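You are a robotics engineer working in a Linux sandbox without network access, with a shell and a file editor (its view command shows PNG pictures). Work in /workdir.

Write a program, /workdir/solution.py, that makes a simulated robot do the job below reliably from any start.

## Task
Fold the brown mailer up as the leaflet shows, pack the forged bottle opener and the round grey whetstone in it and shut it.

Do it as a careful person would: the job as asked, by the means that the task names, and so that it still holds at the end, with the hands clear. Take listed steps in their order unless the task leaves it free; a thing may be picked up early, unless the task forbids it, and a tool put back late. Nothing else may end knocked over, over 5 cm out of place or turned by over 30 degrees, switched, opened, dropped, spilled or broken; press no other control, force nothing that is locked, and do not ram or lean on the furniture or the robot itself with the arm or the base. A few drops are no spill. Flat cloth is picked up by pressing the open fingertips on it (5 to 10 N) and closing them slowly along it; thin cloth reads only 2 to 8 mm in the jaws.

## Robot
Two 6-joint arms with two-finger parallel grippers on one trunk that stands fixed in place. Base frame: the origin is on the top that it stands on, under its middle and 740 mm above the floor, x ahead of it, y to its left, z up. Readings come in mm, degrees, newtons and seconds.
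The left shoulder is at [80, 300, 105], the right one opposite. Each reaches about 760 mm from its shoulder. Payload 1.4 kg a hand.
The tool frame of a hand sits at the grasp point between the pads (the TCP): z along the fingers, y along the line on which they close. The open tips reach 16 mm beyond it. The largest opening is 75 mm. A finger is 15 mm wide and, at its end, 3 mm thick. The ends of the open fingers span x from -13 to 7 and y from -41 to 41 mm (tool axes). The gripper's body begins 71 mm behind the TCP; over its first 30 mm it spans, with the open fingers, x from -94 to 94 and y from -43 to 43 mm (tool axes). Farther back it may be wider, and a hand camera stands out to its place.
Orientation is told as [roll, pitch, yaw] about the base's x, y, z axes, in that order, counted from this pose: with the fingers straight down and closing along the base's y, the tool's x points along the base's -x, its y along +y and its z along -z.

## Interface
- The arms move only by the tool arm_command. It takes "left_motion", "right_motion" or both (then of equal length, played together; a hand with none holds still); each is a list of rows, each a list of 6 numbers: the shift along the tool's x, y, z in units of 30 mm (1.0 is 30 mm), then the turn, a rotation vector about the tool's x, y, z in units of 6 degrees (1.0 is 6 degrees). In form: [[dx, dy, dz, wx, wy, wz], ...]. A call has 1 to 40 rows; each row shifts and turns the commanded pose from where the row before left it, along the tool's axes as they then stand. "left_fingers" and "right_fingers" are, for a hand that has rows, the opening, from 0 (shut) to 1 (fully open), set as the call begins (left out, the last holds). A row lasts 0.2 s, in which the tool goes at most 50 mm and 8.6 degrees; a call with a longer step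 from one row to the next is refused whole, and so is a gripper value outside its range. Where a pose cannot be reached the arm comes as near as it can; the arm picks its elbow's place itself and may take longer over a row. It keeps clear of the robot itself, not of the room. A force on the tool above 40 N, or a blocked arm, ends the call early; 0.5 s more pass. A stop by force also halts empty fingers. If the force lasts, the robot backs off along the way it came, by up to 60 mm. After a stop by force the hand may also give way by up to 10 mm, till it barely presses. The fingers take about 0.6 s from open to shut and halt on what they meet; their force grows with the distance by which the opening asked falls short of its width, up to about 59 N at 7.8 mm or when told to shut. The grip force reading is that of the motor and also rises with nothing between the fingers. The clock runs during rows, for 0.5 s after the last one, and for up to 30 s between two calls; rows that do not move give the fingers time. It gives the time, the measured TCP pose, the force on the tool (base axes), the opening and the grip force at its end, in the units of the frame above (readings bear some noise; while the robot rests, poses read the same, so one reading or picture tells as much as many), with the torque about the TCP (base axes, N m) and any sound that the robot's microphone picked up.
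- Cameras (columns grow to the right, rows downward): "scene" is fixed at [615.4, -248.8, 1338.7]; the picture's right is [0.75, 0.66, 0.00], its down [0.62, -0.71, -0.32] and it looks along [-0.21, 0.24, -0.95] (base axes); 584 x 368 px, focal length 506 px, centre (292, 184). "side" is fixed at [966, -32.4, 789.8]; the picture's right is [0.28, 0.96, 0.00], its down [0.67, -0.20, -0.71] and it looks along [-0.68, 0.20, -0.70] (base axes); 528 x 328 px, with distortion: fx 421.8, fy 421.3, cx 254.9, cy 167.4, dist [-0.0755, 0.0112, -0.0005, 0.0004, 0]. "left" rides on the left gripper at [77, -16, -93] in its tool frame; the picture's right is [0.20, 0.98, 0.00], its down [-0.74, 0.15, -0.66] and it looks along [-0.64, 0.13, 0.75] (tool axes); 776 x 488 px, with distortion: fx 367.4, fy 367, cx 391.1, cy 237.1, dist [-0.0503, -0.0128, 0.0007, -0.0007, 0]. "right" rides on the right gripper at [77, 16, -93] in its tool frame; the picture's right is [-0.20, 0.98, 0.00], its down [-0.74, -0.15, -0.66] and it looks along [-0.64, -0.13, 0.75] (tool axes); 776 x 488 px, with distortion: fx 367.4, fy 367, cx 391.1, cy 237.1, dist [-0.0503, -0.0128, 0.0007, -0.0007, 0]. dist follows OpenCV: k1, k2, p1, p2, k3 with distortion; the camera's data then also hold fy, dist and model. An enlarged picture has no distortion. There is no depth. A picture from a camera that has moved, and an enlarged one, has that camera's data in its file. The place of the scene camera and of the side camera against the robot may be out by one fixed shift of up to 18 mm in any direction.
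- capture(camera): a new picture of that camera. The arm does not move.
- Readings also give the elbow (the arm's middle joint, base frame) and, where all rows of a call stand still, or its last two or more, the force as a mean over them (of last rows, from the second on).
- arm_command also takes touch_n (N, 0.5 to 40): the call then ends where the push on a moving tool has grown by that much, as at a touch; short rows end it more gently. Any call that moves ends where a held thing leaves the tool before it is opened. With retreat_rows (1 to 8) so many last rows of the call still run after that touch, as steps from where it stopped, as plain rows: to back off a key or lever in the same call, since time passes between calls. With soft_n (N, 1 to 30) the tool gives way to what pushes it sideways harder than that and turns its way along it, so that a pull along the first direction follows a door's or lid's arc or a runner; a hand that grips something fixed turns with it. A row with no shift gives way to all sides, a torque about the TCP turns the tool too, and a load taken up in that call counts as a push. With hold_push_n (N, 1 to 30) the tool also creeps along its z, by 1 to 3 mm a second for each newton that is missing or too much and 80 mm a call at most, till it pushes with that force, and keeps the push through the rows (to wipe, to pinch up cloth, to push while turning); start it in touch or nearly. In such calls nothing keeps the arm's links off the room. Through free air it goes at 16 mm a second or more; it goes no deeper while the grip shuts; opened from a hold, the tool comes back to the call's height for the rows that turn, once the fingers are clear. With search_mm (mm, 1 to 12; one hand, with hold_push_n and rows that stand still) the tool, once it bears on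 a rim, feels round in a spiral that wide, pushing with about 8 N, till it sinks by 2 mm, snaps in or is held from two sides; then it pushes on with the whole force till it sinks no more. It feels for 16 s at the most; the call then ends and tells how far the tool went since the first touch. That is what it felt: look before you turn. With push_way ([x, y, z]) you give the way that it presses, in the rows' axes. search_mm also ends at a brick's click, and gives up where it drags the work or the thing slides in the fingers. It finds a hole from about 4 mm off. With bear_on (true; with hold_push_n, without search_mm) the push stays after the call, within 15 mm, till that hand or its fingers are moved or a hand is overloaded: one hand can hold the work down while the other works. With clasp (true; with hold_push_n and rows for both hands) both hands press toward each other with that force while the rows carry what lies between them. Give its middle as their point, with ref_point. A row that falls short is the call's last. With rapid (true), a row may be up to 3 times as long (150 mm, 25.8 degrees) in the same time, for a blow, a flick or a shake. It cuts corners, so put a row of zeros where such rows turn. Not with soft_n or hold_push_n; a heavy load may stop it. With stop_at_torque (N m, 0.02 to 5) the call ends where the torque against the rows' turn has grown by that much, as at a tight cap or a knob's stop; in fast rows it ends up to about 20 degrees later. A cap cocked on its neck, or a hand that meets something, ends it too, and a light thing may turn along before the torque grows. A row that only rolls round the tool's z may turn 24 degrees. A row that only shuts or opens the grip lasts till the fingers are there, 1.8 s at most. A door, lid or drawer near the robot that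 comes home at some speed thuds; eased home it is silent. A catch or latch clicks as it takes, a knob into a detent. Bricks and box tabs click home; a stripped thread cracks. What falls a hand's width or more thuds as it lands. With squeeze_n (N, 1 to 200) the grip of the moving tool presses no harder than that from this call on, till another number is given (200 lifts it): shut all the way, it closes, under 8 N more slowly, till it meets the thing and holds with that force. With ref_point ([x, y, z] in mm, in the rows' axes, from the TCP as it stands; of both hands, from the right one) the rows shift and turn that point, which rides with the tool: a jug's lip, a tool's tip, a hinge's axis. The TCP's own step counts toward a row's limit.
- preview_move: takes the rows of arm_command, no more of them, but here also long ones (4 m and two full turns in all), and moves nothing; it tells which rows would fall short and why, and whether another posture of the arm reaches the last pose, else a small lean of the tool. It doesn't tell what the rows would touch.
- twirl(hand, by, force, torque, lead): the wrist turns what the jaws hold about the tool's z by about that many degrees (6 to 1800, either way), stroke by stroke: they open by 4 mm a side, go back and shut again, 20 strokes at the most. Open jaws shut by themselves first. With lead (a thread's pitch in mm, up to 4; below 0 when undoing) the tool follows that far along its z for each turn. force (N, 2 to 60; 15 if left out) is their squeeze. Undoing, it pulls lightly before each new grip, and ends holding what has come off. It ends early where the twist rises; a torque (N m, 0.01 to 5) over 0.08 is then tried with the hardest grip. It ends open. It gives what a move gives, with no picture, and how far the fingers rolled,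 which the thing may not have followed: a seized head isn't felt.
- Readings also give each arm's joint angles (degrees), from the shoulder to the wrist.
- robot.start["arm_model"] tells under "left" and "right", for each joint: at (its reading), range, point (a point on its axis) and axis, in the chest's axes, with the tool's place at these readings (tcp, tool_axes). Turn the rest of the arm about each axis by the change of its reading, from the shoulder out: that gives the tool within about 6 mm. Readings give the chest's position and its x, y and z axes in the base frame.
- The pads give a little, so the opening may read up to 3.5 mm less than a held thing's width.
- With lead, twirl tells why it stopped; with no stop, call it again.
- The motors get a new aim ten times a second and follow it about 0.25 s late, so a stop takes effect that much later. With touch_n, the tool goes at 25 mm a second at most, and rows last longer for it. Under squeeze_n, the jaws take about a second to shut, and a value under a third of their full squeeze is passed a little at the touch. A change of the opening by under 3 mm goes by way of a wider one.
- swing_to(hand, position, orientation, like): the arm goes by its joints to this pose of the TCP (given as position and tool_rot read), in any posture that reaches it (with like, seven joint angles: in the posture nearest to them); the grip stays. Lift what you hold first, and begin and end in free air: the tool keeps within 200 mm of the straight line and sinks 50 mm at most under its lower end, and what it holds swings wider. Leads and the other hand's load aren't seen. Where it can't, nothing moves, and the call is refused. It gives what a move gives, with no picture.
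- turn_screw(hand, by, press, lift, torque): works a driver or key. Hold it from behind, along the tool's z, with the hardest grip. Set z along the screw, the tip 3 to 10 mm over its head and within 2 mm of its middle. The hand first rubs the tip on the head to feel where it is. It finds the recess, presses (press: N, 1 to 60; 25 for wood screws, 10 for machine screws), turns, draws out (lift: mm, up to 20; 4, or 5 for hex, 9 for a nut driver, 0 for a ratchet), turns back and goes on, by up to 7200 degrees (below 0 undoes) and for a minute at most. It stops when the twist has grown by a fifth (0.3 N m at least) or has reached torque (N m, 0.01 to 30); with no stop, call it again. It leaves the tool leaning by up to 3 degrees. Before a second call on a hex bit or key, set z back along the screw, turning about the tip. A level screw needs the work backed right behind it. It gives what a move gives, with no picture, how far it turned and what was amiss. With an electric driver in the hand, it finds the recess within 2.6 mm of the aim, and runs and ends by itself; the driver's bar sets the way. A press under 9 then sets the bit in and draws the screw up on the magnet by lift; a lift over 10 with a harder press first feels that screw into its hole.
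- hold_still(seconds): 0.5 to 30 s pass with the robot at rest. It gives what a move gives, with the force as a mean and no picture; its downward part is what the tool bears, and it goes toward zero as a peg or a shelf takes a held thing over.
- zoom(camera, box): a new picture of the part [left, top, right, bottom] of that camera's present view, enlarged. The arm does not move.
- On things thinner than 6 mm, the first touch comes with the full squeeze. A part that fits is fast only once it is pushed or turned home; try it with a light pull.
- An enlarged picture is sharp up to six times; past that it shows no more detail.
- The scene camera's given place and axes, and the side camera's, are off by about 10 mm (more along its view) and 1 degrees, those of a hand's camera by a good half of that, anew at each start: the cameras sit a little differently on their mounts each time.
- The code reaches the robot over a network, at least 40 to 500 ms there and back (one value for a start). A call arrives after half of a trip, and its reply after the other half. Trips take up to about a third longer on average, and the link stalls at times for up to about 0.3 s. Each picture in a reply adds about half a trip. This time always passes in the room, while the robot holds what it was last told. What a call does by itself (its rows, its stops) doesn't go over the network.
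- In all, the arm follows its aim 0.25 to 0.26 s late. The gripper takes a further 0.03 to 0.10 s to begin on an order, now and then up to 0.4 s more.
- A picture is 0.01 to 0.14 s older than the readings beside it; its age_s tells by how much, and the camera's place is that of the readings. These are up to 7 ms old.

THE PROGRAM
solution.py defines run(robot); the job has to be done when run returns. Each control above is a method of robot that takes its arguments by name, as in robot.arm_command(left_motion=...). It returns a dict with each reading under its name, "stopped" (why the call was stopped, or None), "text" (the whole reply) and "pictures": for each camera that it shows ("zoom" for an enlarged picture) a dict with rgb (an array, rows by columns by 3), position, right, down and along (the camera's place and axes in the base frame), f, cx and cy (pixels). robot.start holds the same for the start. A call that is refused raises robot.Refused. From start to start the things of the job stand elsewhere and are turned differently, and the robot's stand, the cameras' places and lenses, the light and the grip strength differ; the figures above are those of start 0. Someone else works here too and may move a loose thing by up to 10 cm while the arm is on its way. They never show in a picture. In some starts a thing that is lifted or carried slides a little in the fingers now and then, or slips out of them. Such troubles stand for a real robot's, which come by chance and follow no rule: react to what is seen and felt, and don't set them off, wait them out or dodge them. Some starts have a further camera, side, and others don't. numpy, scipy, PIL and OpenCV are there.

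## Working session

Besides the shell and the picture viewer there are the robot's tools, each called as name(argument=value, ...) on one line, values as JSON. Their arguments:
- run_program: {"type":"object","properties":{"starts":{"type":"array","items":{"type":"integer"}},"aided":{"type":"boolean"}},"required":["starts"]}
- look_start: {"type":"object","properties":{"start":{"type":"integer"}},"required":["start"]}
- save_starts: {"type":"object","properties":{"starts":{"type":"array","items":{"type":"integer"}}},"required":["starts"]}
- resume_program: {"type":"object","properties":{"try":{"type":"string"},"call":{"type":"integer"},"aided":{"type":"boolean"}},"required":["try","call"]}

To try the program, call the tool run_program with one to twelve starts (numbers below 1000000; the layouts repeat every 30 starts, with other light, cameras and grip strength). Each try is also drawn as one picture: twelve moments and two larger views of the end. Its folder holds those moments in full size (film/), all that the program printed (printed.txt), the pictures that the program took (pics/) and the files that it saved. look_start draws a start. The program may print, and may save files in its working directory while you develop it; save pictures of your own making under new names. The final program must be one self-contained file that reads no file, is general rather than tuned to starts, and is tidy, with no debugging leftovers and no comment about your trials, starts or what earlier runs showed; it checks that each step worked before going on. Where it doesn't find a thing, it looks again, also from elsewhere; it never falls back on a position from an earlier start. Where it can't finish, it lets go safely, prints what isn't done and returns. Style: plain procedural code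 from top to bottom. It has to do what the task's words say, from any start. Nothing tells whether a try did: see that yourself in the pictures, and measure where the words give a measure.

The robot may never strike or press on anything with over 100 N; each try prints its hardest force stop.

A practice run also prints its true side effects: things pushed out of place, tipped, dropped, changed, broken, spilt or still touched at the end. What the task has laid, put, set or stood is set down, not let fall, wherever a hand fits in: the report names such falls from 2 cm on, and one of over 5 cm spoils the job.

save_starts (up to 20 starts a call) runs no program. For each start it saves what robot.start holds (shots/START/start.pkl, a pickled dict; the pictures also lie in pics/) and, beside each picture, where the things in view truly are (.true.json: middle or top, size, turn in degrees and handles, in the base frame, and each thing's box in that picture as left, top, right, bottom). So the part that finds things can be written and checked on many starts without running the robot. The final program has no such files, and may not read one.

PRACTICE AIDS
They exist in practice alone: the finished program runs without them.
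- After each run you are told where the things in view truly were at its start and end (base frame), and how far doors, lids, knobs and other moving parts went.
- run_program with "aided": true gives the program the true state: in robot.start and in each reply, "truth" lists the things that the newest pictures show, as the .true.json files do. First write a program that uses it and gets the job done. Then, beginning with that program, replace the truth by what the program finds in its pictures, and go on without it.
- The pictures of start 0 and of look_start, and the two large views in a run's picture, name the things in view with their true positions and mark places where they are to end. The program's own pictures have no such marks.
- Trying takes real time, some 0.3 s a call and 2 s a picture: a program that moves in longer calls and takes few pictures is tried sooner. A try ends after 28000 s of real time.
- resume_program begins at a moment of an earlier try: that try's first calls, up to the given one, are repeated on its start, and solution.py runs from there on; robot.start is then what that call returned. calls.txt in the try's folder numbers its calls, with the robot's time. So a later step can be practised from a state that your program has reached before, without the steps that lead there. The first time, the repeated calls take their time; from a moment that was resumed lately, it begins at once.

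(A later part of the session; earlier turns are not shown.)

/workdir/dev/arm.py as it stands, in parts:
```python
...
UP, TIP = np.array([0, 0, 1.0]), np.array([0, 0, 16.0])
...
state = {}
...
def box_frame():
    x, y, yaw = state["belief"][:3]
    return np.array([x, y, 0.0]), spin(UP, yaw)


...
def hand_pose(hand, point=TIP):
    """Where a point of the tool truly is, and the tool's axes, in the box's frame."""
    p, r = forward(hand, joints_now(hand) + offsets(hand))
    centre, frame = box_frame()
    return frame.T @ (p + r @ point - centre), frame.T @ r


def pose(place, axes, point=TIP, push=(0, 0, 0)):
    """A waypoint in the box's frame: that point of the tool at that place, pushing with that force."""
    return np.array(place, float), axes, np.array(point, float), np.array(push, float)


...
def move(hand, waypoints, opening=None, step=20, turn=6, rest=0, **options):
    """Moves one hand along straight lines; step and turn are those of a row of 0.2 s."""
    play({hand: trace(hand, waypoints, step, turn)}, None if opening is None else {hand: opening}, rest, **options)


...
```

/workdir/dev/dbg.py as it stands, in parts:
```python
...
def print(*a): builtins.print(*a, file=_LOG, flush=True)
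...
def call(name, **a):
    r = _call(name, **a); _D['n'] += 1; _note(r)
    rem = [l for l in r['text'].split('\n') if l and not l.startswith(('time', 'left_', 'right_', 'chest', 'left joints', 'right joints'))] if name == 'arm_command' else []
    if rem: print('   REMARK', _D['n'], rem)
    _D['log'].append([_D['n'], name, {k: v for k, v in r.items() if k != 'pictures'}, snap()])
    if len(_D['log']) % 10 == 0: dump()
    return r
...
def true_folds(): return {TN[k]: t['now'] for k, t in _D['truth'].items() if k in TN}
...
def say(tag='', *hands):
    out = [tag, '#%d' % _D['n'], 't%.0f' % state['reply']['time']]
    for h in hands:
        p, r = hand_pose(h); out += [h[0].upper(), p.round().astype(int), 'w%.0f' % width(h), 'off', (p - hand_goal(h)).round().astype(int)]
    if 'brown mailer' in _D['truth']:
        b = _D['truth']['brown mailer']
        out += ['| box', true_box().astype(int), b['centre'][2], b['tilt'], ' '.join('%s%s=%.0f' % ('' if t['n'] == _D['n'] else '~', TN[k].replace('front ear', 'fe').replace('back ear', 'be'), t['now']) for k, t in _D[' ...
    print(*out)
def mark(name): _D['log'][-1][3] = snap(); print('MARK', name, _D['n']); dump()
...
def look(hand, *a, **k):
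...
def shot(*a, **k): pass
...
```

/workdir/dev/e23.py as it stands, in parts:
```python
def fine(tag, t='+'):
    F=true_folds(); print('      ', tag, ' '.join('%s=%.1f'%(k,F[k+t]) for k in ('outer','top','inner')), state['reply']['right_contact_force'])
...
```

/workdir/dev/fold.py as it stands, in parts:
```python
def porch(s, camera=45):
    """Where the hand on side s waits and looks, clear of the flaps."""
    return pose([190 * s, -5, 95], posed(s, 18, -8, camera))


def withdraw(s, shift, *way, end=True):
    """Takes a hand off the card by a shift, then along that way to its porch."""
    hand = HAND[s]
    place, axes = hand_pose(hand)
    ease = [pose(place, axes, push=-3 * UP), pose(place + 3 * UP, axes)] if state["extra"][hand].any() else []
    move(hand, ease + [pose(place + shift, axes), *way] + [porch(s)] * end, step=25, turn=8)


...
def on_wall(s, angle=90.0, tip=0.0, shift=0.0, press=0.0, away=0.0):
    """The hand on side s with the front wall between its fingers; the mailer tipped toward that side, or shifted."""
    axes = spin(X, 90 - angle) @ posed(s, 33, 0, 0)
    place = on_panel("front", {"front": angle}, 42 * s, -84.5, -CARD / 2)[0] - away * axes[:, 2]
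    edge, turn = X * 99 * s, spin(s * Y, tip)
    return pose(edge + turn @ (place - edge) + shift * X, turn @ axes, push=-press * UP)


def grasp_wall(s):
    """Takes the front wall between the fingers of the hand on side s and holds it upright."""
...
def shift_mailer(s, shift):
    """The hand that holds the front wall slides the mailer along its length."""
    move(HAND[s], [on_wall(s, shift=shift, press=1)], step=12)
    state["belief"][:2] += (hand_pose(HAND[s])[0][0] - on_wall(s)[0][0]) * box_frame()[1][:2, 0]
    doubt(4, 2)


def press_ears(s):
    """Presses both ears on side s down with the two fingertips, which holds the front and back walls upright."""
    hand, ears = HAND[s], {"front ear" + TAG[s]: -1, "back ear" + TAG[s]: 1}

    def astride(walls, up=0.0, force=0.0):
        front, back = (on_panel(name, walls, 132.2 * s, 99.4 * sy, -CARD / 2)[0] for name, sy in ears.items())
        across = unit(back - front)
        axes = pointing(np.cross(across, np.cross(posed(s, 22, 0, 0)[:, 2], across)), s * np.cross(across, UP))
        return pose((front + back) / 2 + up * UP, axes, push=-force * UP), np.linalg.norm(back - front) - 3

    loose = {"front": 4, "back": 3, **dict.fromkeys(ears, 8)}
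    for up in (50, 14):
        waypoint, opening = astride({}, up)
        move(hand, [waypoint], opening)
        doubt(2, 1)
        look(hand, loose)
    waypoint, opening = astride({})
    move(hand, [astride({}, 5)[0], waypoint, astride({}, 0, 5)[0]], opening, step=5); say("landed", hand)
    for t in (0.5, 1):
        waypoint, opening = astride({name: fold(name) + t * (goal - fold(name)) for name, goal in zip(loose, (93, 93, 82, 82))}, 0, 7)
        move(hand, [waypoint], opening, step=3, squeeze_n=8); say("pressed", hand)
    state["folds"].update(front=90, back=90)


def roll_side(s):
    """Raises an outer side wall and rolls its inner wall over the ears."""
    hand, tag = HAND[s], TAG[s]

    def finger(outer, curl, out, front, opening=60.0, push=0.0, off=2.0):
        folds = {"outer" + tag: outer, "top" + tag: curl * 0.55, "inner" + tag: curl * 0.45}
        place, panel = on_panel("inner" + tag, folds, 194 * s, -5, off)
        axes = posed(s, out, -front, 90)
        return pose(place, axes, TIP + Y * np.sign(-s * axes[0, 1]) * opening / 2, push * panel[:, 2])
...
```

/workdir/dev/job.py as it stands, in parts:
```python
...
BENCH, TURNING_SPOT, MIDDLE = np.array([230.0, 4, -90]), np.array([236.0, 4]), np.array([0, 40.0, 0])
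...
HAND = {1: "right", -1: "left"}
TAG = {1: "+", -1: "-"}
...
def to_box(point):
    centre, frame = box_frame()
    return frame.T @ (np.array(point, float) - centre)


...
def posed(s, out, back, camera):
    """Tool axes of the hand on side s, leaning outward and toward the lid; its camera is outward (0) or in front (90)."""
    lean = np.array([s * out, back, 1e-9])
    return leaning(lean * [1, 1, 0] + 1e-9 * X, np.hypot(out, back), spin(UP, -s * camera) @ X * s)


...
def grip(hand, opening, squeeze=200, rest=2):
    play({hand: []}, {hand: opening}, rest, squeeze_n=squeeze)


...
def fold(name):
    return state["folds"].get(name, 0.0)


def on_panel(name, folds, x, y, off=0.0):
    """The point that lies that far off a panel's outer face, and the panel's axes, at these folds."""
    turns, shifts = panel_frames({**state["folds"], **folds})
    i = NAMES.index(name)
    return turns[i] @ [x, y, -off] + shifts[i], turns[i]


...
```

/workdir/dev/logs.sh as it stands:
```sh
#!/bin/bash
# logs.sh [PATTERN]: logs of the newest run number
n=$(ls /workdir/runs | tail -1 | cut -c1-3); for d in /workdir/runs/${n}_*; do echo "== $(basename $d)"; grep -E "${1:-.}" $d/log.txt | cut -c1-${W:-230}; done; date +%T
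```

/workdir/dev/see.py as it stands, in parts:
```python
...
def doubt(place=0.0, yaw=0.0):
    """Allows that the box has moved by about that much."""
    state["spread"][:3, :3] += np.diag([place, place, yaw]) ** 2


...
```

```bash
cd /workdir; python3 - <<'E'
s=open('dev/fold.py').read()
i=s.index('def roll_side')
s=s[:i]+'''def follow_holder(s, before):
    """The mailer has gone along with the hand that holds its front wall."""
    state["belief"][:2] += (hand_pose(HAND[s])[0][0] - before) * box_frame()[1][:2, 0]


def let_go_wall(s):
    move(HAND[s], [on_wall(s), on_wall(s, 85)], rest=1)
    grip(HAND[s], 20)
    move(HAND[s], [on_wall(s, 85, away=60)], step=15)


def over_side(s, outer, curl, out, front, opening=60.0, push=0.0, off=2.0):
    """The hand on side s with its inner fingertip on the inner side wall."""
    tag, top = TAG[s], min(curl * 0.5, 60)
    place, panel = on_panel("inner" + tag, {"outer" + tag: outer, "top" + tag: top, "inner" + tag: curl - top}, 194 * s, -5, off)
    axes = posed(s, out, -front, 90)
    return pose(place, axes, TIP + Y * np.sign(-s * axes[0, 1]) * opening / 2, push * panel[:, 2])


def raise_side(s):
    """One hand tips the mailer, so that the other gets a finger under the side flap and sweeps it up and over."""
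    hand, holder = HAND[s], HAND[-s]
    grasp_wall(-s)
    shift_mailer(-s, -s * 50 + to_box([*BENCH[:2], 0])[0])
    start = over_side(s, 34, 24, 42, 0)
    move(hand, [pose([255 * s, -5, 85], *start[1:3])], 60, step=25, turn=8)
    look(hand, {"back": 5}); say("shifted", hand, holder)
    before = hand_pose(holder)[0][0]
    move(holder, [on_wall(-s, tip=23)], turn=4); say("tipped", holder)
    move(hand, [pose([230 * s, -5, 66], *start[1:3]), start], step=12); shot("under", (0, -500, 200))
    move(holder, [on_wall(-s), on_wall(-s, press=16)], turn=4); say("lowered", hand, holder); shot("lowered", (0, -500, 200))
    follow_holder(-s, before)
    rows = ((46, 30, 42, 3), (60, 35, 40, 6), (75, 40, 36, 10), (90, 46, 32, 14), (94, 70, 28, 20), (94, 96, 26, 24))
    move(hand, [over_side(s, *row, push=1.2) for row in rows], step=9); say("over", hand, holder)
    move(hand, [over_side(s, 92, 100, 24, 26, 52, 1.5)], 52, step=8); say("caught", hand, holder)
    shot("caught", (200, -500, 200)); mark("over" + TAG[s])


def roll_side(s, first):
    """Pinches the inner side wall down over the ears and drives its tabs into their slots."""
    hand, tag = HAND[s], TAG[s]
    if first:
        let_go_wall(-s)
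    else:
        move(HAND[-s], [on_wall(-s, press=4)])
    for row in ((90, 116, 19, 24, 41), (90, 132, 11, 20, 34), (90, 146, 3, 16, 27)):
        move(hand, [over_side(s, *row, off=0)], row[4], step=8, rest=1, squeeze_n=12); say("pinch", hand); fine(tag)
    place, axes = hand_pose(hand)[0], posed(s, 2, -16, 90)
    move(hand, [pose(place, axes)], 19, rest=1); say("pinch", hand); fine(tag)
    if first:
        state["folds"].update({"front": 80, "outer" + tag: 90, "top" + tag: 50, "inner" + tag: 100, "front ear" + tag: 90, "back ear" + tag: 90})
        press_ears(-s); fine(tag)
    mark("pinched" + tag)
    move(hand, [pose(place, axes)], 0, rest=2); say("shut", hand); fine(tag)
    place = hand_pose(hand)[0]
    for force in (8, 16, 24, 30):
        move(hand, [pose(place - 2 * UP, axes, push=-force * UP)]); say("down", hand); fine(tag)
    place = hand_pose(hand)[0]
    move(hand, [pose(place, axes)]); say("eased", hand); fine(tag)
    grip(hand, 22); say("opened", hand); fine(tag)
    mark("rolled" + tag)
    withdraw(s, [0, -15, 60]); say("side", hand)
    state["folds"].update({name + tag: 90 for name in ("outer", "top", "inner", "front ear", "back ear")}, front=84, back=85)
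    if first:
        withdraw(-s, [0, 0, 40])
    else:
        shift_mailer(-s, to_box([*BENCH[:2], 0])[0])
        let_go_wall(-s)
        move(HAND[-s], [porch(-s)], step=25, turn=8)
    doubt(3, 1.5)
    look(hand, {"front": 6, "back": 6}); shot("side", (0, -500, 300)); fine(tag)
    mark("side" + tag)
'''
open('dev/fold.py','w').write(s)
s=open('dev/dbg.py').read()
s+='''def fine(t):
    F = true_folds()
    if 'top' + t in F: print('       ', ' '.join('%s=%.1f' % (k, F[k + t]) for k in ('outer', 'top', 'inner')), 'grip', state['reply'][HAND[1 if t == '+' else -1] + '_grip_force'], state['reply'][HAND[1 if t == '+' else -1] + '_width'])
'''
open('dev/dbg.py','w').write(s)
E
cat > dev/e24.py <<'E'
def trial():
    raise_side(1); roll_side(1, True)
    raise_side(-1); roll_side(-1, False)
E
python3 dev/build.py e24; python3 dev/sim.py 245 4 -90 front=80 back=80 front_ear=80 back_ear=80 | grep -E "SIM|Trace|Error|Stuck|File|sim " | cut -c1-200; python3 dev/build.py e24 037_start26:ears
```

```text
Traceback (most recent call last):
  File "solution", line 1221, in run
  File "solution", line 1210, in trial
  File "solution", line 1103, in raise_side
  File "solution", line 1041, in grasp_wall
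  File "solution", line 467, in move
  File "solution", line 408, in trace
Stuck: the left arm cannot reach its way
 sim 0 s, real 0 s
037_start26 call 167 arm_command
```

resume_program(try="037_start26", call=167, aided=true)

```text
start 26: the program ran to its end; ended at 403 s after 70 calls; force stops 0; side effects: none; picture: runs/045_start26/film.png
truly, at the start (base frame, mm): brown mailer middle [181.0, 28.0, 2.0], turned 66.0 degrees; forged bottle opener middle [218.0, -428.0, 9.0], turned -115.0 degrees; brown mailer inside top [177.0, 30.0, 3.0], turned 66.0 degrees; round grey whetstone middle [204.0, 360.0, 9.0], turned 132.0 degrees; brown mailer right inner wall middle [260.0, 204.0, 2.0], turned to 0.0 degrees (shut 90.0, open 0.0); brown mailer right wall top middle [247.0, 175.0, 2.0], turned to 0.0 degrees (shut 90.0, open 0.0); brown mailer right front ear middle [302.0, 103.0, 2.0], turned to -0.0 degrees (shut 90.0, open 0.0); brown mailer right outer wall middle [233.0, 145.0, 2.0], turned to -0.0 degrees (shut 90.0, open 0.0); brown mailer right back ear middle [155.0, 169.0, 2.0], turned to 0.0 degrees (shut 90.0, open 0.0); brown mailer front wall middle [255.0, -5.0, 2.0], turned to -0.0 degrees (shut 90.0, open 0.0); brown mailer right lid wing middle [77.0, 194.0, 2.0], turned to 0.0 degrees (shut 90.0, open 0.0); brown mailer left front ear middle [206.0, -112.0, 2.0], turned to -0.0 degrees (shut 90.0, open 0.0); brown mailer left inner wall middle [101.0, -148.0, 2.0], turned to 0.0 degrees (shut 90.0, open 0.0); brown mailer back wall middle [106.0, 62.0, 2.0], turned to -0.0 degrees (shut 90.0, open 0.0); brown mailer left wall top middle [115.0, -118.0, 2.0], turned to 0.0 degrees (shut 90.0, open 0.0); brown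 mailer left outer wall middle [128.0, -89.0, 2.0], turned to -0.0 degrees (shut 90.0, open 0.0)
truly, at the end (base frame, mm): brown mailer middle [251.0, 0.0, 2.0], turned -89.0 degrees; forged bottle opener middle [218.0, -428.0, 9.0], turned -115.0 degrees; brown mailer inside top [255.0, 0.0, 3.0], turned -89.0 degrees; round grey whetstone middle [204.0, 360.0, 9.0], turned 132.0 degrees; brown mailer left inner wall middle [249.0, 153.0, 45.0], turned to 1.4 degrees (shut 90.0, open 0.0); brown mailer right wall top middle [253.0, -137.0, 49.0], turned to 39.3 degrees (shut 90.0, open 0.0); brown mailer left front ear middle [215.0, 99.0, 33.0], turned to 78.9 degrees (shut 90.0, open 0.0); brown mailer left wall top middle [249.0, 157.0, 13.0], turned to 87.1 degrees (shut 90.0, open 0.0); brown mailer right inner wall middle [253.0, -111.0, 65.0], turned to 67.6 degrees (shut 90.0, open 0.0); brown mailer left lid wing middle [328.0, 110.0, 109.0], turned to 0.3 degrees (shut 90.0, open 0.0); brown mailer left back ear middle [287.0, 100.0, 34.0], turned to 78.0 degrees (shut 90.0, open 0.0); brown mailer left outer wall middle [250.0, 128.0, 5.0], turned to 7.7 degrees (shut 90.0, open 0.0); brown mailer right outer wall middle [253.0, -118.0, 24.0], turned to 48.3 degrees (shut 90.0, open 0.0); brown mailer right lid wing middle [331.0, -107.0, 109.0], turned to 0.2 degrees (shut 90.0, open 0.0); brown mailer right front ear middle [218.0, -100.0, 33.0], turned to 78.4 degrees (shut 90.0, open 0.0); brown mailer right back ear middle [290.0, -99.0, 34.0], turned to 76.7 degrees (shut 90.0, open 0.0)
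truly, parts that move: brown mailer right inner wall turns from 90 (shut) to 0 (open) degrees: 0 at the start, 0 to 119.6 on the way, 67.6 at the end; brown mailer right wall top turns from 90 (shut) to 0 (open) degrees: 0 at the start, 0 to 71 on the way, 39.3 at the end; brown mailer right front ear turns from 90 (shut) to 0 (open) degrees: -0 at the start, -0 to 90 on the way, 78.4 at the end; brown mailer right outer wall turns from 90 (shut) to 0 (open) degrees: -0 at the start, -0 to 90.4 on the way, 48.3 at the end; brown mailer right back ear turns from 90 (shut) to 0 (open) degrees: 0 at the start, 0 to 100.2 on the way, 76.7 at the end; brown mailer front wall turns from 90 (shut) to 0 (open) degrees: -0 at the start, -0 to 90.7 on the way, 80.6 at the end; brown mailer right lid wing turns from 90 (shut) to 0 (open) degrees: 0 at the start, 0 to 0.2 on the way, 0.2 at the end; brown mailer left front ear turns from 90 (shut) to 0 (open) degrees: -0 at the start, -0 to 89.2 on the way, 78.9 at the end
```

```bash
cd /workdir; W=215 dev/logs.sh
```

```text
== 045_start26
   look left 169 good 462 0.75 chg [ 0.2  1.8 -0.1 -5.6 -0.6 -6. ] box [241.3   1.2 -90.4] dq [ 1.4 -0.5  1.5 -0.3  1.1  0.4] front=71(0)
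holding #172 t308 L [-45 -54  30] w2 off [-3 -2 -3] | box [248   3 -89] 2.0 0 front=90 fe+=78 fe-=79 be-=78 back=74 be+=77
   look right 175 good 646 0.75 chg [ 3.5  0.3 -0.5 -2.6 -5.1 -4.4] box [243.5  54.4 -88.6] dq [-0.6  0.4  0.7 -0.1 -0.5 -0.4] back=75(0)
shifted #175 t312 R [277 -11  60] w59 off [ 2 -1 -1] L [-46 -53  33] w2 off [-3 -1 -1] | box [248  56 -89] 4.0 2 front=88 fe+=78 fe-=79 be-=78 back=74 ~be+=77
tipped #176 t315 L [-62 -50  56] w2 off [-2  2  3] | box [252  65 -88] 51.0 24 front=89 inner-=4 fe+=78 top-=5 fe-=79 outer-=15 be-=78 back=74 ~be+=77
lowered #178 t319 R [195  -5  42] w59 off [ 2  0 -1] L [-51 -56  25] w2 off [-9 -4 -8] | box [249  60 -87] 2.0 0 front=91 ~inner-=4 fe+=86 top-=1 fe-=79 be-=78 back=74 outer+=36 inner+=7 top+=8 be+=77
over #179 t324 R [88 -4 51] w60 off [ 2 -2  1] L [-46 -56  26] w2 off [-9 -4 -8] | box [249  60 -87] 2.0 0 front=91 ~inner-=4 fe+=90 top-=1 fe-=79 be-=78 back=74 outer+=90 inner+=30 top+=69 be+=100
caught #180 t325 R [85 -4 52] w52 off [ 0 -2  1] L [-46 -56  26] w2 off [-9 -4 -8] | box [249  60 -87] 2.0 0 front=91 ~inner-=4 fe+=90 top-=1 fe-=79 be-=78 back=74 outer+=90 inner+=34 top+=69 be+=100
MARK over+ 180
pinch #184 t330 R [75 -2 55] w43 off [-10   2   9] | box [252  67 -87] 2.0 0 front=82 ~inner-=4 fe+=89 ~top-=1 fe-=79 be-=78 back=75 outer+=89 inner+=34 top+=70 be+=97
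        outer=89.3 top=69.5 inner=34.0 grip 0.8 42.7
pinch #185 t331 R [73 -2 54] w34 off [-13   2  12] | box [252  66 -87] 2.0 0 front=82 ~inner-=4 fe+=89 ~top-=1 fe-=79 be-=78 back=75 outer+=90 inner+=43 top+=67 be+=97
        outer=89.7 top=67.4 inner=43.0 grip 0.1 34.2
pinch #186 t332 R [76 -2 49] w27 off [-12   3  10] | box [252  66 -87] 2.0 0 front=82 ~inner-=4 fe+=89 ~top-=1 fe-=79 be-=78 back=74 outer+=89 inner+=66 top+=63 be+=92
        outer=88.8 top=63.1 inner=66.4 grip 1.4 27.0
pinch #187 t333 R [76 -1 49] w20 off [0 1 0] | box [252  68 -87] 2.0 0 front=82 ~inner-=4 fe+=89 ~top-=1 fe-=79 be-=78 back=75 outer+=89 inner+=88 top+=58 be+=91
        outer=89.1 top=58.2 inner=87.7 grip 8.2 19.5
   REMARK 188 ['stopped in row 2 (right hand): the held thing left the tool; the commanded pose is now the measured one']
   look left 190 good 418 0.70 chg [ 0.7 -1.3 -0.1  8.1 -4.3  2.5] box [245.6  62.  -89.4] dq [ 1.8 -0.6  1.2 -0.9  0.3  0.3] front=81(1) back=76(0) front ear-=82(1) back ear-=79(1)
   look left 192 good 361 0.70 chg [ 0.4  0.2  0.1  0.3 -0.   0.3] box [245.9  62.4 -89.5] dq [ 1.9 -0.7  1.1 -1.   0.6  0.3] front=81(1) back=76(0) front ear-=78(1) back ear-=79(1)
landed #193 t341 L [-104    0   54] w49 off [-1 -2 -1] | box [253  69 -87] 2.0 0 front=82 ~inner-=4 fe+=89 top-=1 fe-=79 be-=78 ~back=75 outer+=88 inner+=90 top+=56 be+=89
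pressed #194 t342 L [-103   -2   50] w36 off [-1 -3 -1] | box [252  69 -87] 2.0 0 ~front=82 inner-=1 fe+=89 top-=1 fe-=78 be-=77 ~back=75 outer+=88 inner+=90 top+=57 be+=89
pressed #195 t343 L [-103   -2   47] w23 off [-3 -2  1] | box [252  69 -87] 2.0 0 ~front=82 inner-=1 fe+=89 top-=1 fe-=79 be-=79 ~back=75 outer+=88 inner+=90 top+=57 be+=89
        outer=88.4 top=56.8 inner=89.9 grip 2.9 19.6
MARK pinched+ 195
shut #196 t344 R [80 -3 49] w9 off [ 5 -1  0] | box [252  69 -87] 2.0 0 ~front=82 inner-=1 fe+=90 top-=1 fe-=79 be-=79 ~back=75 outer+=90 inner+=118 top+=62 be+=90
        outer=90.4 top=61.5 inner=118.2 grip 19.5 8.8
down #197 t345 R [81 -3 49] w9 off [1 0 2] | box [252  69 -87] 2.0 0 ~front=82 inner-=1 fe+=90 top-=1 fe-=79 be-=79 ~back=75 outer+=90 inner+=120 top+=59 be+=90
        outer=90.4 top=58.8 inner=119.5 grip 18.2 8.7
down #198 t346 R [82 -4 48] w9 off [ 1 -1  1] | box [252  69 -87] 2.0 0 ~front=82 inner-=1 fe+=90 top-=1 fe-=79 be-=79 ~back=75 outer+=90 inner+=120 top+=59 be+=90
        outer=90.4 top=58.8 inner=119.6 grip 17.8 8.7
down #199 t347 R [83 -6 46] w9 off [ 2 -3 -1] | box [252  69 -87] 2.0 0 ~front=82 inner-=1 fe+=90 top-=1 fe-=79 be-=79 ~back=75 outer+=90 inner+=120 top+=59 be+=90
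        outer=90.4 top=59.0 inner=119.6 grip 18.0 8.7
down #200 t347 R [85 -8 42] w9 off [ 4 -5 -5] | box [252  69 -87] 2.0 0 ~front=82 inner-=1 fe+=90 top-=1 fe-=79 be-=78 ~back=75 outer+=90 inner+=118 top+=62 be+=90
        outer=90.3 top=61.9 inner=117.8 grip 18.4 8.6
eased #201 t348 R [80 -5 49] w9 off [-5  3  7] | box [252  69 -87] 2.0 0 ~front=82 inner-=1 fe+=90 top-=1 fe-=79 be-=78 ~back=75 outer+=90 inner+=118 top+=60 be+=90
        outer=90.3 top=60.1 inner=118.1 grip 18.9 9.1
opened #202 t350 R [80 -6 47] w22 off [-5  2  4] | box [253  69 -87] 2.0 0 ~front=82 inner-=1 fe+=89 top-=1 fe-=79 be-=78 ~back=75 outer+=87 inner+=97 top+=52 be+=89
        outer=87.2 top=52.3 inner=97.2 grip 0.8 22.0
MARK rolled+ 202
side #203 t352 R [191  -5  96] w22 off [1 0 1] | box [251  66 -88] 2.0 0 front=88 inner-=1 ~fe+=89 top-=1 fe-=74 be-=72 back=91 outer+=50 inner+=68 top+=40 ~be+=89
   look right 205 good 489 0.65 chg [ -1.   -1.1  -2.3   9.4 -11.9  -1.6] box [248.1  65.4 -87.7] dq [-0.9  0.   1.3  0.5 -0.3  0.1] front=81(0) back=80(1)
        outer=49.6 top=39.5 inner=67.8 grip 0.0 21.8
MARK side+ 205
   look right 207 good 314 0.45 chg [-1.1 -0.6  0.4  3.6  1.4  0.6] box [246.8  65.9 -88.4] dq [-1.   0.   1.2  1.3 -0.5  0.5] front=80(1)
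holding #210 t362 R [ 44 -53  32] w2 off [ 2 -1 -1] | box [249  68 -87] 2.0 0 front=90 inner-=1 fe+=86 top-=1 fe-=72 ~be-=70 back=80 outer+=49 inner+=68 top+=40 be+=78
   look left 213 good 449 0.67 chg [ 1.4 -0.8  1.5 -1.2  6.3 -1.3] box [245.4 -48.5 -89.1] dq [ 0.9 -0.3  0.8 -1.6 -0.1  0.1] back=79(1)
shifted #213 t367 L [-280    0   62] w60 off [-1 -2 -3] R [ 44 -50  33] w2 off [ 4 -2 -1] | box [253 -46 -87] 3.0 1 front=89 inner-=1 fe+=85 top-=1 fe-=72 ~be-=70 back=79 lid=-1 outer+=49 inner+=68 top+=39 be+=77
tipped #214 t370 R [ 62 -50  55] w2 off [2 2 2] | box [254 -55 -88] 43.0 24 front=86 inner-=1 fe+=82 fe-=72 ~be-=70 back=79 lid=-1 outer+=49 inner+=68 top+=39 be+=77
lowered #216 t374 L [-197   -5   38] w60 off [-4  0 -5] R [ 46 -53  28] w3 off [ 4  0 -5] | box [257 -47 -89] 2.0 0 front=87 inner-=13 fe+=83 top-=24 fe-=74 outer-=23 be-=70 back=78 ~lid=-1 outer+=48 inner+=68 top+=
over #217 t379 L [-100   -9   38] w60 off [-14  -7 -13] R [ 44 -52  29] w3 off [ 4  0 -5] | box [257 -47 -88] 2.0 0 front=88 inner-=8 fe+=84 top-=136 fe-=79 be-=80 ~back=78 ~lid=-1 outer+=48 inner+=68 top+=39 be+=77
caught #218 t380 L [-101   -9   36] w52 off [-16  -7 -16] R [ 44 -52  29] w3 off [ 4  0 -5] | box [257 -48 -88] 2.0 0 front=88 inner-=8 fe+=84 top-=140 fe-=85 outer-=2 be-=86 ~back=78 ~lid=-1 outer+=48 inner+=68 top
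MARK over- 218
pinch #220 t382 L [-98  -9  35] w43 off [-14  -5 -11] | box [256 -52 -89] 2.0 0 front=88 inner-=7 fe+=85 top-=140 fe-=87 outer-=5 be-=88 ~back=78 ~lid=-1 outer+=48 inner+=68 top+=39 be+=77
        outer=4.9 top=140.0 inner=6.8 grip 0.5 43.1
pinch #221 t384 L [-95  -7  35] w34 off [-10  -3  -7] | box [256 -52 -89] 2.0 0 front=88 inner-=6 fe+=85 top-=140 fe-=89 outer-=7 be-=89 ~back=78 ~lid=-1 outer+=48 inner+=68 top+=39 be+=77
        outer=7.4 top=139.8 inner=5.9 grip 0.4 34.5
pinch #222 t385 L [-95  -8  34] w29 off [-7 -3 -5] | box [256 -52 -89] 2.0 0 front=88 inner-=6 fe+=85 top-=139 fe-=89 outer-=8 be-=89 ~back=78 ~lid=-1 outer+=48 inner+=68 top+=39 be+=77
        outer=7.9 top=138.7 inner=5.8 grip 0.5 28.9
pinch #223 t386 L [-99  -7  33] w21 off [-4  0 -1] | box [256 -52 -89] 2.0 0 front=88 inner-=6 fe+=85 top-=140 fe-=83 outer-=1 be-=84 ~back=78 ~lid=-1 outer+=48 inner+=68 top+=39 be+=77
        outer=1.4 top=140.1 inner=5.6 grip 2.5 20.7
MARK pinched- 223
shut #224 t387 L [-98  -8  33] w19 off [-3  0 -1] | box [255 -52 -89] 2.0 0 front=89 inner-=6 fe+=85 top-=140 fe-=81 be-=83 ~back=78 ~lid=-1 outer+=48 inner+=68 top+=39 be+=77
        outer=-0.0 top=140.4 inner=5.5 grip 7.8 19.0
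down #225 t388 L [-99  -8  32] w19 off [-1  0  1] | box [255 -52 -89] 2.0 0 front=89 inner-=6 fe+=85 top-=141 fe-=82 be-=83 ~back=78 ~lid=-1 outer+=48 inner+=68 top+=39 be+=77
        outer=-0.0 top=140.6 inner=5.5 grip 8.0 19.3
down #226 t389 L [-99  -8  31] w20 off [-1  0  0] | box [255 -52 -89] 2.0 0 front=89 inner-=6 fe+=85 top-=142 fe-=83 be-=84 ~back=78 ~lid=-1 outer+=48 inner+=68 top+=39 be+=77
        outer=-0.0 top=142.0 inner=5.5 grip 9.4 19.7
down #227 t390 L [-99 -10  27] w20 off [-1 -2 -4] | box [255 -52 -89] 2.0 0 front=89 inner-=5 fe+=85 top-=146 fe-=87 be-=87 ~back=78 ~lid=-1 outer+=48 inner+=68 top+=39 be+=77
        outer=-0.0 top=146.3 inner=5.0 grip 11.5 20.1
down #228 t391 L [-100  -11   23] w20 off [-2 -3 -9] | box [255 -52 -89] 2.0 0 front=89 inner-=4 fe+=86 top-=148 fe-=87 be-=88 ~back=78 ~lid=-1 outer+=48 inner+=68 top+=39 be+=77
        outer=-0.1 top=147.7 inner=4.2 grip 11.1 20.1
eased #229 t392 L [-95  -9  29] w20 off [6 3 6] | box [255 -52 -89] 2.0 0 front=89 inner-=4 fe+=85 top-=148 fe-=88 be-=88 ~back=78 ~lid=-1 outer+=48 inner+=68 top+=39 be+=77
        outer=-0.1 top=148.3 inner=4.0 grip 12.0 20.1
opened #230 t393 L [-97  -8  26] w23 off [4 3 4] | box [255 -52 -89] 2.0 0 front=89 inner-=6 fe+=85 top-=148 fe-=88 be-=89 ~back=78 ~lid=-1 outer+=48 inner+=68 top+=39 be+=77
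        outer=-0.0 top=147.8 inner=5.6 grip 7.7 23.3
MARK rolled- 230
side #231 t396 L [-190   -6   92] w22 off [ 0 -1 -3] | box [251 -51 -88] 2.0 0 front=90 inner-=1 fe+=86 top-=87 fe-=79 outer-=8 ~be-=89 back=78 ~lid=-1 outer+=48 inner+=68 top+=39 be+=77
   look left 237 good 386 0.56 chg [-0.3  1.5  2.  -6.5 -7.8  0.1] box [246.3  -0.4 -91. ] dq [ 0.7 -0.2  0.8 -0.4  0.7 -0.2] front=82(1) back=77(1)
        outer=7.7 top=87.1 inner=1.4 grip 0.0 22.0
MARK side- 237
19:44:32
```

```bash
cd /workdir; cat > dev/e25.py <<'E'
def trial():
    s=1; hand='right'; tag='+'
    place=hand_pose(hand)[0]; A=lambda l: posed(s,l,-16,90)
    move(hand,[pose(place+3*X,A(2))],0,rest=4,squeeze_n=5); say('shut',hand); fine(tag)
    place=hand_pose(hand)[0]
    for l in (-4,-10):
        move(hand,[pose(place,A(l))]); say('roll',hand); fine(tag)
    for f in (5,10,15,20):
        move(hand,[pose(place-2*UP,A(-10),push=-f*UP)]); say('down',hand); fine(tag)
    move(hand,[pose(hand_pose(hand)[0],A(-10))]); say('eased',hand); fine(tag)
    grip(hand,22); say('opened',hand); fine(tag)
E
python3 dev/build.py e25 045_start26:pinched+ 2>&1 | tail -1;  python3 dev/build.py e25 045_start26:195
```

```text
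045_start26 call 195 arm_command
```

resume_program(try="045_start26", call=195, aided=true)

```text
start 26: the program ran to its end; ended at 352 s after 9 calls; force stops 0; side effects: post box left front ear is still touched; post box left back ear is still touched; post box right side is still touched; post box right inner is still touched; post box lid is still touched; picture: runs/046_start26/film.png
truly, at the start (base frame, mm): brown mailer middle [181.0, 28.0, 2.0], turned 66.0 degrees; forged bottle opener middle [218.0, -428.0, 9.0], turned -115.0 degrees; brown mailer inside top [177.0, 30.0, 3.0], turned 66.0 degrees; round grey whetstone middle [204.0, 360.0, 9.0], turned 132.0 degrees; brown mailer right inner wall middle [260.0, 204.0, 2.0], turned to 0.0 degrees (shut 90.0, open 0.0); brown mailer right wall top middle [247.0, 175.0, 2.0], turned to 0.0 degrees (shut 90.0, open 0.0); brown mailer right front ear middle [302.0, 103.0, 2.0], turned to -0.0 degrees (shut 90.0, open 0.0); brown mailer right outer wall middle [233.0, 145.0, 2.0], turned to -0.0 degrees (shut 90.0, open 0.0); brown mailer right back ear middle [155.0, 169.0, 2.0], turned to 0.0 degrees (shut 90.0, open 0.0); brown mailer front wall middle [255.0, -5.0, 2.0], turned to -0.0 degrees (shut 90.0, open 0.0); brown mailer right lid wing middle [77.0, 194.0, 2.0], turned to 0.0 degrees (shut 90.0, open 0.0); brown mailer left front ear middle [206.0, -112.0, 2.0], turned to -0.0 degrees (shut 90.0, open 0.0); brown mailer left inner wall middle [101.0, -148.0, 2.0], turned to 0.0 degrees (shut 90.0, open 0.0); brown mailer back wall middle [106.0, 62.0, 2.0], turned to -0.0 degrees (shut 90.0, open 0.0); brown mailer left wall top middle [115.0, -118.0, 2.0],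 turned to 0.0 degrees (shut 90.0, open 0.0); brown mailer left outer wall middle [128.0, -89.0, 2.0], turned to -0.0 degrees (shut 90.0, open 0.0)
truly, at the end (base frame, mm): brown mailer middle [255.0, 68.0, 2.0], turned -85.0 degrees; forged bottle opener middle [218.0, -428.0, 9.0], turned -115.0 degrees; brown mailer inside top [259.0, 68.0, 3.0], turned -85.0 degrees; round grey whetstone middle [204.0, 360.0, 9.0], turned 132.0 degrees; brown mailer right wall top middle [263.0, -29.0, 63.0], turned to 55.4 degrees (shut 90.0, open 0.0); brown mailer right inner wall middle [261.0, -14.0, 39.0], turned to 99.7 degrees (shut 90.0, open 0.0); brown mailer right front ear middle [231.0, -29.0, 31.0], turned to 89.2 degrees (shut 90.0, open 0.0); brown mailer right outer wall middle [263.0, -31.0, 31.0], turned to 88.0 degrees (shut 90.0, open 0.0); brown mailer left back ear middle [277.0, 170.0, 30.0], turned to 77.9 degrees (shut 90.0, open 0.0); brown mailer left front ear middle [215.0, 165.0, 31.0], turned to 77.6 degrees (shut 90.0, open 0.0); brown mailer right back ear middle [292.0, -25.0, 30.0], turned to 89.3 degrees (shut 90.0, open 0.0); brown mailer left outer wall middle [245.0, 196.0, 2.0], turned to 0.8 degrees (shut 90.0, open 0.0); brown mailer left lid wing middle [305.0, 181.0, 112.0], turned to 0.3 degrees (shut 90.0, open 0.0); brown mailer left wall top middle [242.0, 228.0, 2.0], turned to 1.0 degrees (shut 90.0, open 0.0); brown mailer right lid wing middle [322.0, -36.0, 112.0], turned to 0.2 degrees (shut 90.0, open 0.0); brown mailer left inner wall middle [240.0, 260.0, 4.0], turned to 1.1 degrees (shut 90.0, open 0.0)
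truly, parts that move: brown mailer right inner wall turns from 90 (shut) to 0 (open) degrees: 0 at the start, 0 to 116.4 on the way, 99.7 at the end; brown mailer right wall top turns from 90 (shut) to 0 (open) degrees: 0 at the start, 0 to 71 on the way, 55.4 at the end; brown mailer right front ear turns from 90 (shut) to 0 (open) degrees: -0 at the start, -0 to 90 on the way, 89.2 at the end; brown mailer right outer wall turns from 90 (shut) to 0 (open) degrees: -0 at the start, -0 to 90.4 on the way, 88 at the end; brown mailer right back ear turns from 90 (shut) to 0 (open) degrees: 0 at the start, 0 to 100.2 on the way, 89.3 at the end; brown mailer front wall turns from 90 (shut) to 0 (open) degrees: -0 at the start, -0 to 90.7 on the way, 81.5 at the end; brown mailer right lid wing turns from 90 (shut) to 0 (open) degrees: 0 at the start, 0 to 0.2 on the way, 0.2 at the end; brown mailer left front ear turns from 90 (shut) to 0 (open) degrees: -0 at the start, -0 to 79.1 on the way, 77.6 at the end
```

```bash
cd /workdir; W=100 dev/logs.sh
```

```text
== 046_start26
shut #196 t344 R [80 -2 49] w14 off [0 1 0] | box [253  69 -87] 2.0 0 fe-=79 ~front=82 inner+=98 top
        outer=89.6 top=64.2 inner=97.6 grip 2.9 13.7
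roll #197 t346 R [81 -2 51] w11 off [1 0 2] | box [254  69 -86] 3.0 1 fe-=79 ~front=82 inner+=115 to
        outer=90.3 top=63.9 inner=115.2 grip 6.1 10.6
roll #198 t346 R [82 -2 52] w11 off [ 1 -1  3] | box [254  69 -86] 3.0 1 fe-=79 ~front=82 inner+=116
        outer=90.4 top=64.3 inner=115.5 grip 8.1 10.6
down #199 t348 R [82 -2 48] w12 off [ 2 -1  0] | box [254  69 -86] 2.0 0 fe-=79 ~front=82 inner+=114
        outer=90.4 top=66.0 inner=113.9 grip 5.5 11.5
down #200 t348 R [82 -3 47] w12 off [ 2 -1  0] | box [254  69 -86] 2.0 0 fe-=79 ~front=82 inner+=114
        outer=90.4 top=66.0 inner=113.9 grip 6.2 11.5
down #201 t349 R [82 -4 46] w12 off [ 1 -2 -1] | box [254  69 -86] 2.0 0 fe-=79 ~front=82 inner+=114
        outer=90.4 top=66.0 inner=113.9 grip 7.0 11.7
down #202 t350 R [82 -4 44] w12 off [ 2 -2 -3] | box [254  69 -86] 2.0 0 fe-=79 ~front=82 inner+=114
        outer=90.4 top=66.0 inner=113.8 grip 8.1 11.8
eased #203 t351 R [83 -2 47] w12 off [1 1 3] | box [254  68 -86] 2.0 0 fe-=79 ~front=82 inner+=116 t
        outer=90.3 top=63.4 inner=116.4 grip 7.3 11.5
opened #204 t352 R [81 -4 46] w22 off [-1  0  2] | box [255  68 -85] 2.0 0 fe-=78 ~front=82 inner+=1
        outer=88.0 top=55.4 inner=99.7 grip 0.9 21.7
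19:53:42
```

View /workdir/runs/046_start26/film.png

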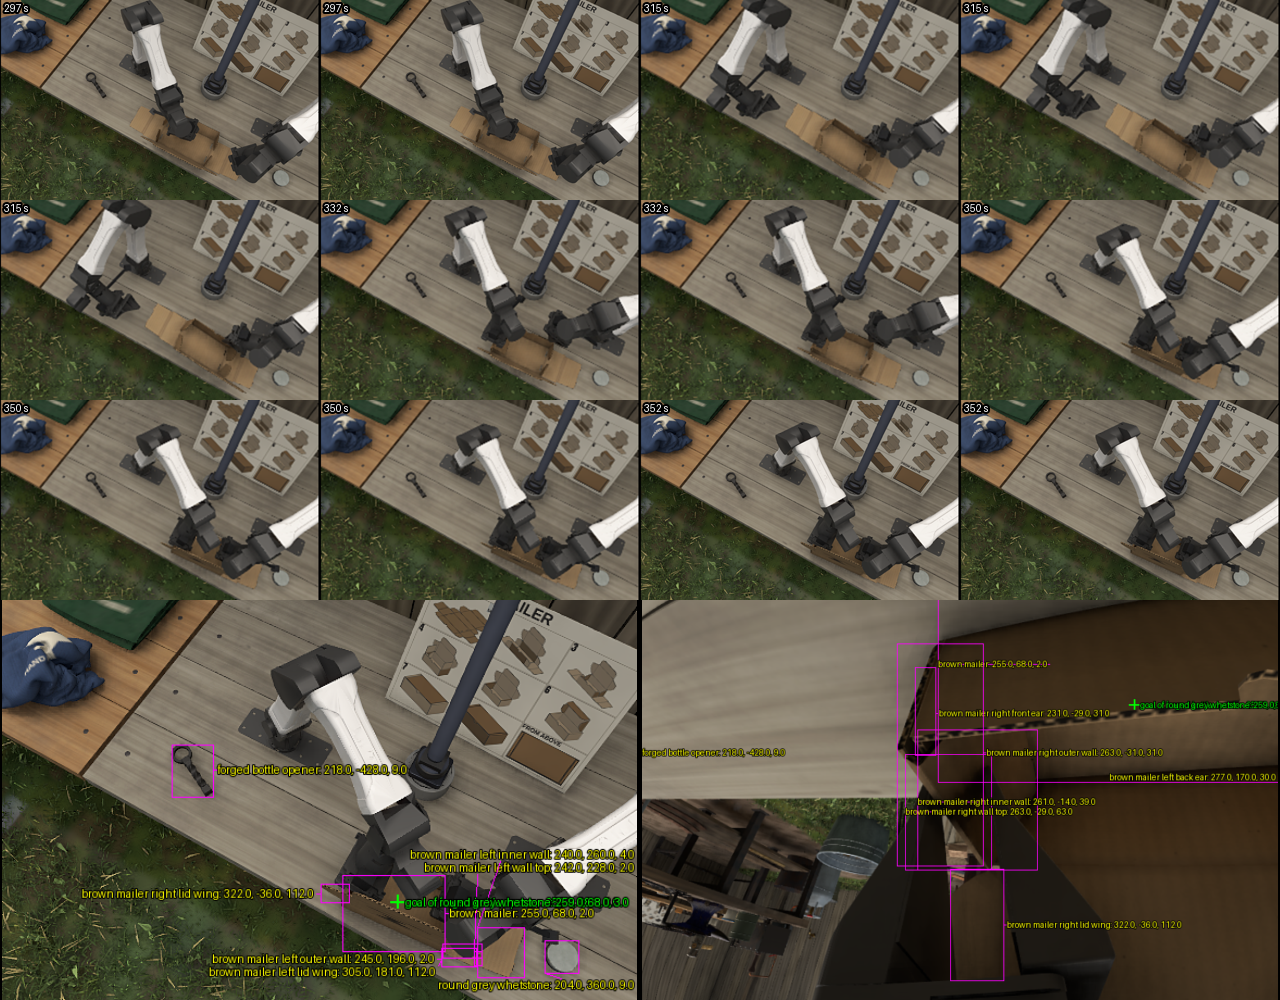

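```bash
cd /workdir; sed -i 's/zip(loose, (93, 93, 82, 82))/zip(loose, (93, 93, 90, 90))/' dev/fold.py; cat > dev/e25.py <<'E'
def trial():
    s=1; hand='right'; tag='+'; A=lambda l: posed(s,l,-27,90)
    let_go_wall(-s)
    state["folds"].update({"front": 80, "outer" + tag: 90, "top" + tag: 68, "inner" + tag: 34, "front ear" + tag: 90, "back ear" + tag: 95})
    press_ears(-s); call('capture',camera='scene'); say('ears',hand); fine(tag); mark('pressed')
    for row in ((90, 116, 22, 27, 41), (90, 132, 15, 27, 34), (90, 146, 9, 27, 27)):
        move(hand, [over_side(s, *row, off=0)], row[4], step=8, rest=1, squeeze_n=10); say("pinch", hand); fine(tag)
    mark('half')
    for w in (21,16,0):
        place=hand_pose(hand)[0]
        move(hand,[pose(place+UP,A(8))],w,rest=2); say('shut',hand); fine(tag)
    mark('shut')
    place=hand_pose(hand)[0]
    for l in (2,-4,-10,-16,-22):
        move(hand,[pose(place,A(l),push=-6*UP)]); say('roll %d'%l,hand); fine(tag)
    move(hand,[pose(hand_pose(hand)[0],A(-20))]); say('eased',hand); fine(tag)
    grip(hand,26); say('opened',hand); fine(tag)
E
sed -i "s/print('       ', ' '.join('%s=%.1f' % (k, F\[k + t\]) for k in ('outer', 'top', 'inner'))/print('       ', ' '.join('%s=%.1f' % (k, F[k + t]) for k in ('outer', 'top', 'inner'))/" dev/dbg.py; python3 dev/build.py e25 045_start26:180
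```

```text
045_start26 call 180 arm_command
```

resume_program(try="045_start26", call=180, aided=true)

```text
start 26: the program ran to its end; ended at 352 s after 23 calls; force stops 0; side effects: post box left front ear is still touched; post box left back ear is still touched; post box right side is still touched; post box right inner is still touched; picture: runs/047_start26/film.png
truly, at the start (base frame, mm): brown mailer middle [181.0, 28.0, 2.0], turned 66.0 degrees; forged bottle opener middle [218.0, -428.0, 9.0], turned -115.0 degrees; brown mailer inside top [177.0, 30.0, 3.0], turned 66.0 degrees; round grey whetstone middle [204.0, 360.0, 9.0], turned 132.0 degrees; brown mailer right inner wall middle [260.0, 204.0, 2.0], turned to 0.0 degrees (shut 90.0, open 0.0); brown mailer right wall top middle [247.0, 175.0, 2.0], turned to 0.0 degrees (shut 90.0, open 0.0); brown mailer right front ear middle [302.0, 103.0, 2.0], turned to -0.0 degrees (shut 90.0, open 0.0); brown mailer right outer wall middle [233.0, 145.0, 2.0], turned to -0.0 degrees (shut 90.0, open 0.0); brown mailer right back ear middle [155.0, 169.0, 2.0], turned to 0.0 degrees (shut 90.0, open 0.0); brown mailer front wall middle [255.0, -5.0, 2.0], turned to -0.0 degrees (shut 90.0, open 0.0); brown mailer right lid wing middle [77.0, 194.0, 2.0], turned to 0.0 degrees (shut 90.0, open 0.0); brown mailer left front ear middle [206.0, -112.0, 2.0], turned to -0.0 degrees (shut 90.0, open 0.0); brown mailer left inner wall middle [101.0, -148.0, 2.0], turned to 0.0 degrees (shut 90.0, open 0.0); brown mailer back wall middle [106.0, 62.0, 2.0], turned to -0.0 degrees (shut 90.0, open 0.0); brown mailer left wall top middle [115.0, -118.0, 2.0], turned to 0.0 degrees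 (shut 90.0, open 0.0); brown mailer left outer wall middle [128.0, -89.0, 2.0], turned to -0.0 degrees (shut 90.0, open 0.0)
truly, at the end (base frame, mm): brown mailer middle [247.0, 66.0, 2.0], turned -89.0 degrees; forged bottle opener middle [218.0, -428.0, 9.0], turned -115.0 degrees; brown mailer inside top [251.0, 66.0, 3.0], turned -89.0 degrees; round grey whetstone middle [204.0, 360.0, 9.0], turned 132.0 degrees; brown mailer right wall top middle [250.0, -28.0, 60.0], turned to 91.6 degrees (shut 90.0, open 0.0); brown mailer right inner wall middle [249.0, -16.0, 33.0], turned to 69.3 degrees (shut 90.0, open 0.0); brown mailer right outer wall middle [250.0, -32.0, 31.0], turned to 90.4 degrees (shut 90.0, open 0.0); brown mailer right front ear middle [219.0, -30.0, 30.0], turned to 90.0 degrees (shut 90.0, open 0.0); brown mailer left front ear middle [214.0, 163.0, 30.0], turned to 83.2 degrees (shut 90.0, open 0.0); brown mailer left back ear middle [276.0, 166.0, 31.0], turned to 79.1 degrees (shut 90.0, open 0.0); brown mailer right back ear middle [281.0, -28.0, 31.0], turned to 90.0 degrees (shut 90.0, open 0.0); brown mailer left outer wall middle [244.0, 194.0, 2.0], turned to 0.5 degrees (shut 90.0, open 0.0); brown mailer left lid wing middle [303.0, 176.0, 112.0], turned to 0.3 degrees (shut 90.0, open 0.0); brown mailer left wall top middle [243.0, 227.0, 2.0], turned to 1.1 degrees (shut 90.0, open 0.0); brown mailer right lid wing middle [309.0, -41.0, 112.0], turned to 0.2 degrees (shut 90.0, open 0.0); brown mailer front wall middle [194.0, 65.0, 31.0], turned to 88.0 degrees (shut 90.0, open 0.0)
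truly, parts that move: brown mailer right inner wall turns from 90 (shut) to 0 (open) degrees: 0 at the start, 0 to 69.3 on the way, 69.3 at the end; brown mailer right wall top turns from 90 (shut) to 0 (open) degrees: 0 at the start, 0 to 97.3 on the way, 91.6 at the end; brown mailer right front ear turns from 90 (shut) to 0 (open) degrees: -0 at the start, -0 to 90 on the way, 90 at the end; brown mailer right outer wall turns from 90 (shut) to 0 (open) degrees: -0 at the start, -0 to 90.4 on the way, 90.4 at the end; brown mailer right back ear turns from 90 (shut) to 0 (open) degrees: 0 at the start, 0 to 100.2 on the way, 90 at the end; brown mailer front wall turns from 90 (shut) to 0 (open) degrees: -0 at the start, -0 to 90.7 on the way, 88 at the end; brown mailer right lid wing turns from 90 (shut) to 0 (open) degrees: 0 at the start, 0 to 0.2 on the way, 0.2 at the end; brown mailer left front ear turns from 90 (shut) to 0 (open) degrees: -0 at the start, -0 to 83.2 on the way, 83.2 at the end
```

```bash
cd /workdir; W=200 dev/logs.sh | sed -E 's/ ~?(fe|be|inner|top|outer)[-+]=[-0-9]+//g'
```

```text
== 047_start26
   look left 185 good 447 0.63 chg [ 0.8 -1.   0.1  3.7 -1.1  2.1] box [244.6  60.1 -89.1] dq [ 1.3 -0.6  1.2 -0.8  0.6  0.3] front=82(1) back=74(0) front ear-=79(1) back ear-=78(1)
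   look left 187 good 364 0.58 chg [ 0.3 -0.2 -0.   1.2  0.6  0.5] box [244.6  60.7 -89.1] dq [ 1.3 -0.7  1.2 -1.   0.6  0.3] front=82(1) back=75(0) front ear-=79(1) back ear-=79(1)
landed #188 t336 L [-104   -1   54] w50 off [-2 -4 -1] | box [250  65 -87] 2.0 0 ~front=82 ~back=74
pressed #189 t337 L [-104   -3   50] w37 off [-5 -4  0] | box [250  65 -87] 2.0 0 ~front=82 ~back=74
pressed #190 t338 L [-104   -3   46] w23 off [-8 -3  0] | box [250  65 -87] 2.0 0 ~front=82 ~back=74
ears #191 t338 R [84 -4 55] w52 off [-2 -1  3] | box [250  65 -87] 2.0 0 ~front=82 ~back=74
        outer=86.9 top=72.7 inner=29.2 grip 0.5 51.7
MARK pressed 191
pinch #192 t340 R [79 -3 51] w46 off [-6  1  6] | box [250  65 -87] 2.0 0 ~front=82 ~back=74
        outer=82.3 top=85.2 inner=27.6 grip 4.5 45.6
pinch #193 t341 R [78 -2 49] w33 off [-8  2  8] | box [250  65 -87] 2.0 0 ~front=82 ~back=74
        outer=83.6 top=71.7 inner=54.8 grip 2.9 32.8
   REMARK 194 ['stopped in row 2 (right hand): the held thing left the tool; the commanded pose is now the measured one']
pinch #195 t343 R [79 -1 43] w27 off [-9  4  5] | box [250  65 -87] 2.0 0 front=88 ~back=74
        outer=87.7 top=86.9 inner=54.3 grip 0.5 27.1
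MARK half 195
shut #196 t344 R [79 -2 42] w21 off [ 0 -1 -2] | box [250  65 -87] 2.0 0 ~front=88 ~back=74
        outer=88.7 top=95.4 inner=56.6 grip 2.4 20.7
shut #197 t345 R [80 -2 41] w16 off [ 1  0 -1] | box [250  65 -87] 2.0 0 ~front=88 ~back=74
        outer=89.0 top=97.3 inner=63.4 grip 5.3 16.4
shut #198 t347 R [82 -1 42] w16 off [ 1  1 -1] | box [249  65 -87] 2.0 0 ~front=88 ~back=74
        outer=89.0 top=97.3 inner=63.4 grip 9.2 16.3
MARK shut 198
roll 2 #199 t348 R [81 -4 40] w16 off [-1 -3 -1] | box [249  65 -87] 2.0 0 ~front=88 ~back=74
        outer=89.0 top=97.3 inner=63.4 grip 10.8 16.2
roll -4 #200 t349 R [80 -4 39] w19 off [-2 -3 -2] | box [249  65 -87] 2.0 0 front=88 ~back=74
        outer=90.4 top=91.9 inner=68.9 grip 11.6 18.6
roll -10 #201 t350 R [80 -7 39] w21 off [-2 -6 -3] | box [247  66 -88] 2.0 0 front=88 ~back=74
        outer=90.4 top=91.8 inner=69.0 grip 11.8 21.2
roll -16 #202 t351 R [80 -8 39] w22 off [-2 -7 -3] | box [247  66 -89] 2.0 0 front=88 ~back=74
        outer=90.4 top=91.7 inner=69.1 grip 13.2 22.3
   REMARK 203 ['right hand out of reach, approached as far as the arm can: row 1 (row 1: the arm would meet the other arm; short by 6.0 mm and 5.0 degrees)']
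 (most recent call last):
  File "solution.py", line 1235, in run
    trial()
    ~~~~~^^
  File "solution.py", line 1223, in trial
    move(hand,[pose(place,A(l),push=-6*UP)]); say('roll %d'%l,hand); fine(tag)
    ~~~~^^^^^^^^^^^^^^^^^^^^^^^^^^^^^^^^^^^^
  File "solution.py", line 467, in move
    play({hand: trace(hand, waypoints, step, turn)}, None if opening is None else {hand: opening}, rest, **options)
    ~~~~^^^^^^^^^^^^^^^^^^^^^^^^^^^^^^^^^^^^^^^^^^^^^^^^^^^^^^^^^^^^^^^^^^^^^^^^^^^^^^^^^^^^^^^^^^^^^^^^^^^^^^^^^^^
  File "solution.py", line 459, in play
    raise Stuck("a move was stopped: %s" % (reply["stopped"] or "out of reach"))
<run_path>.Stuck: a move was stopped: out of reach
19:58:26
```

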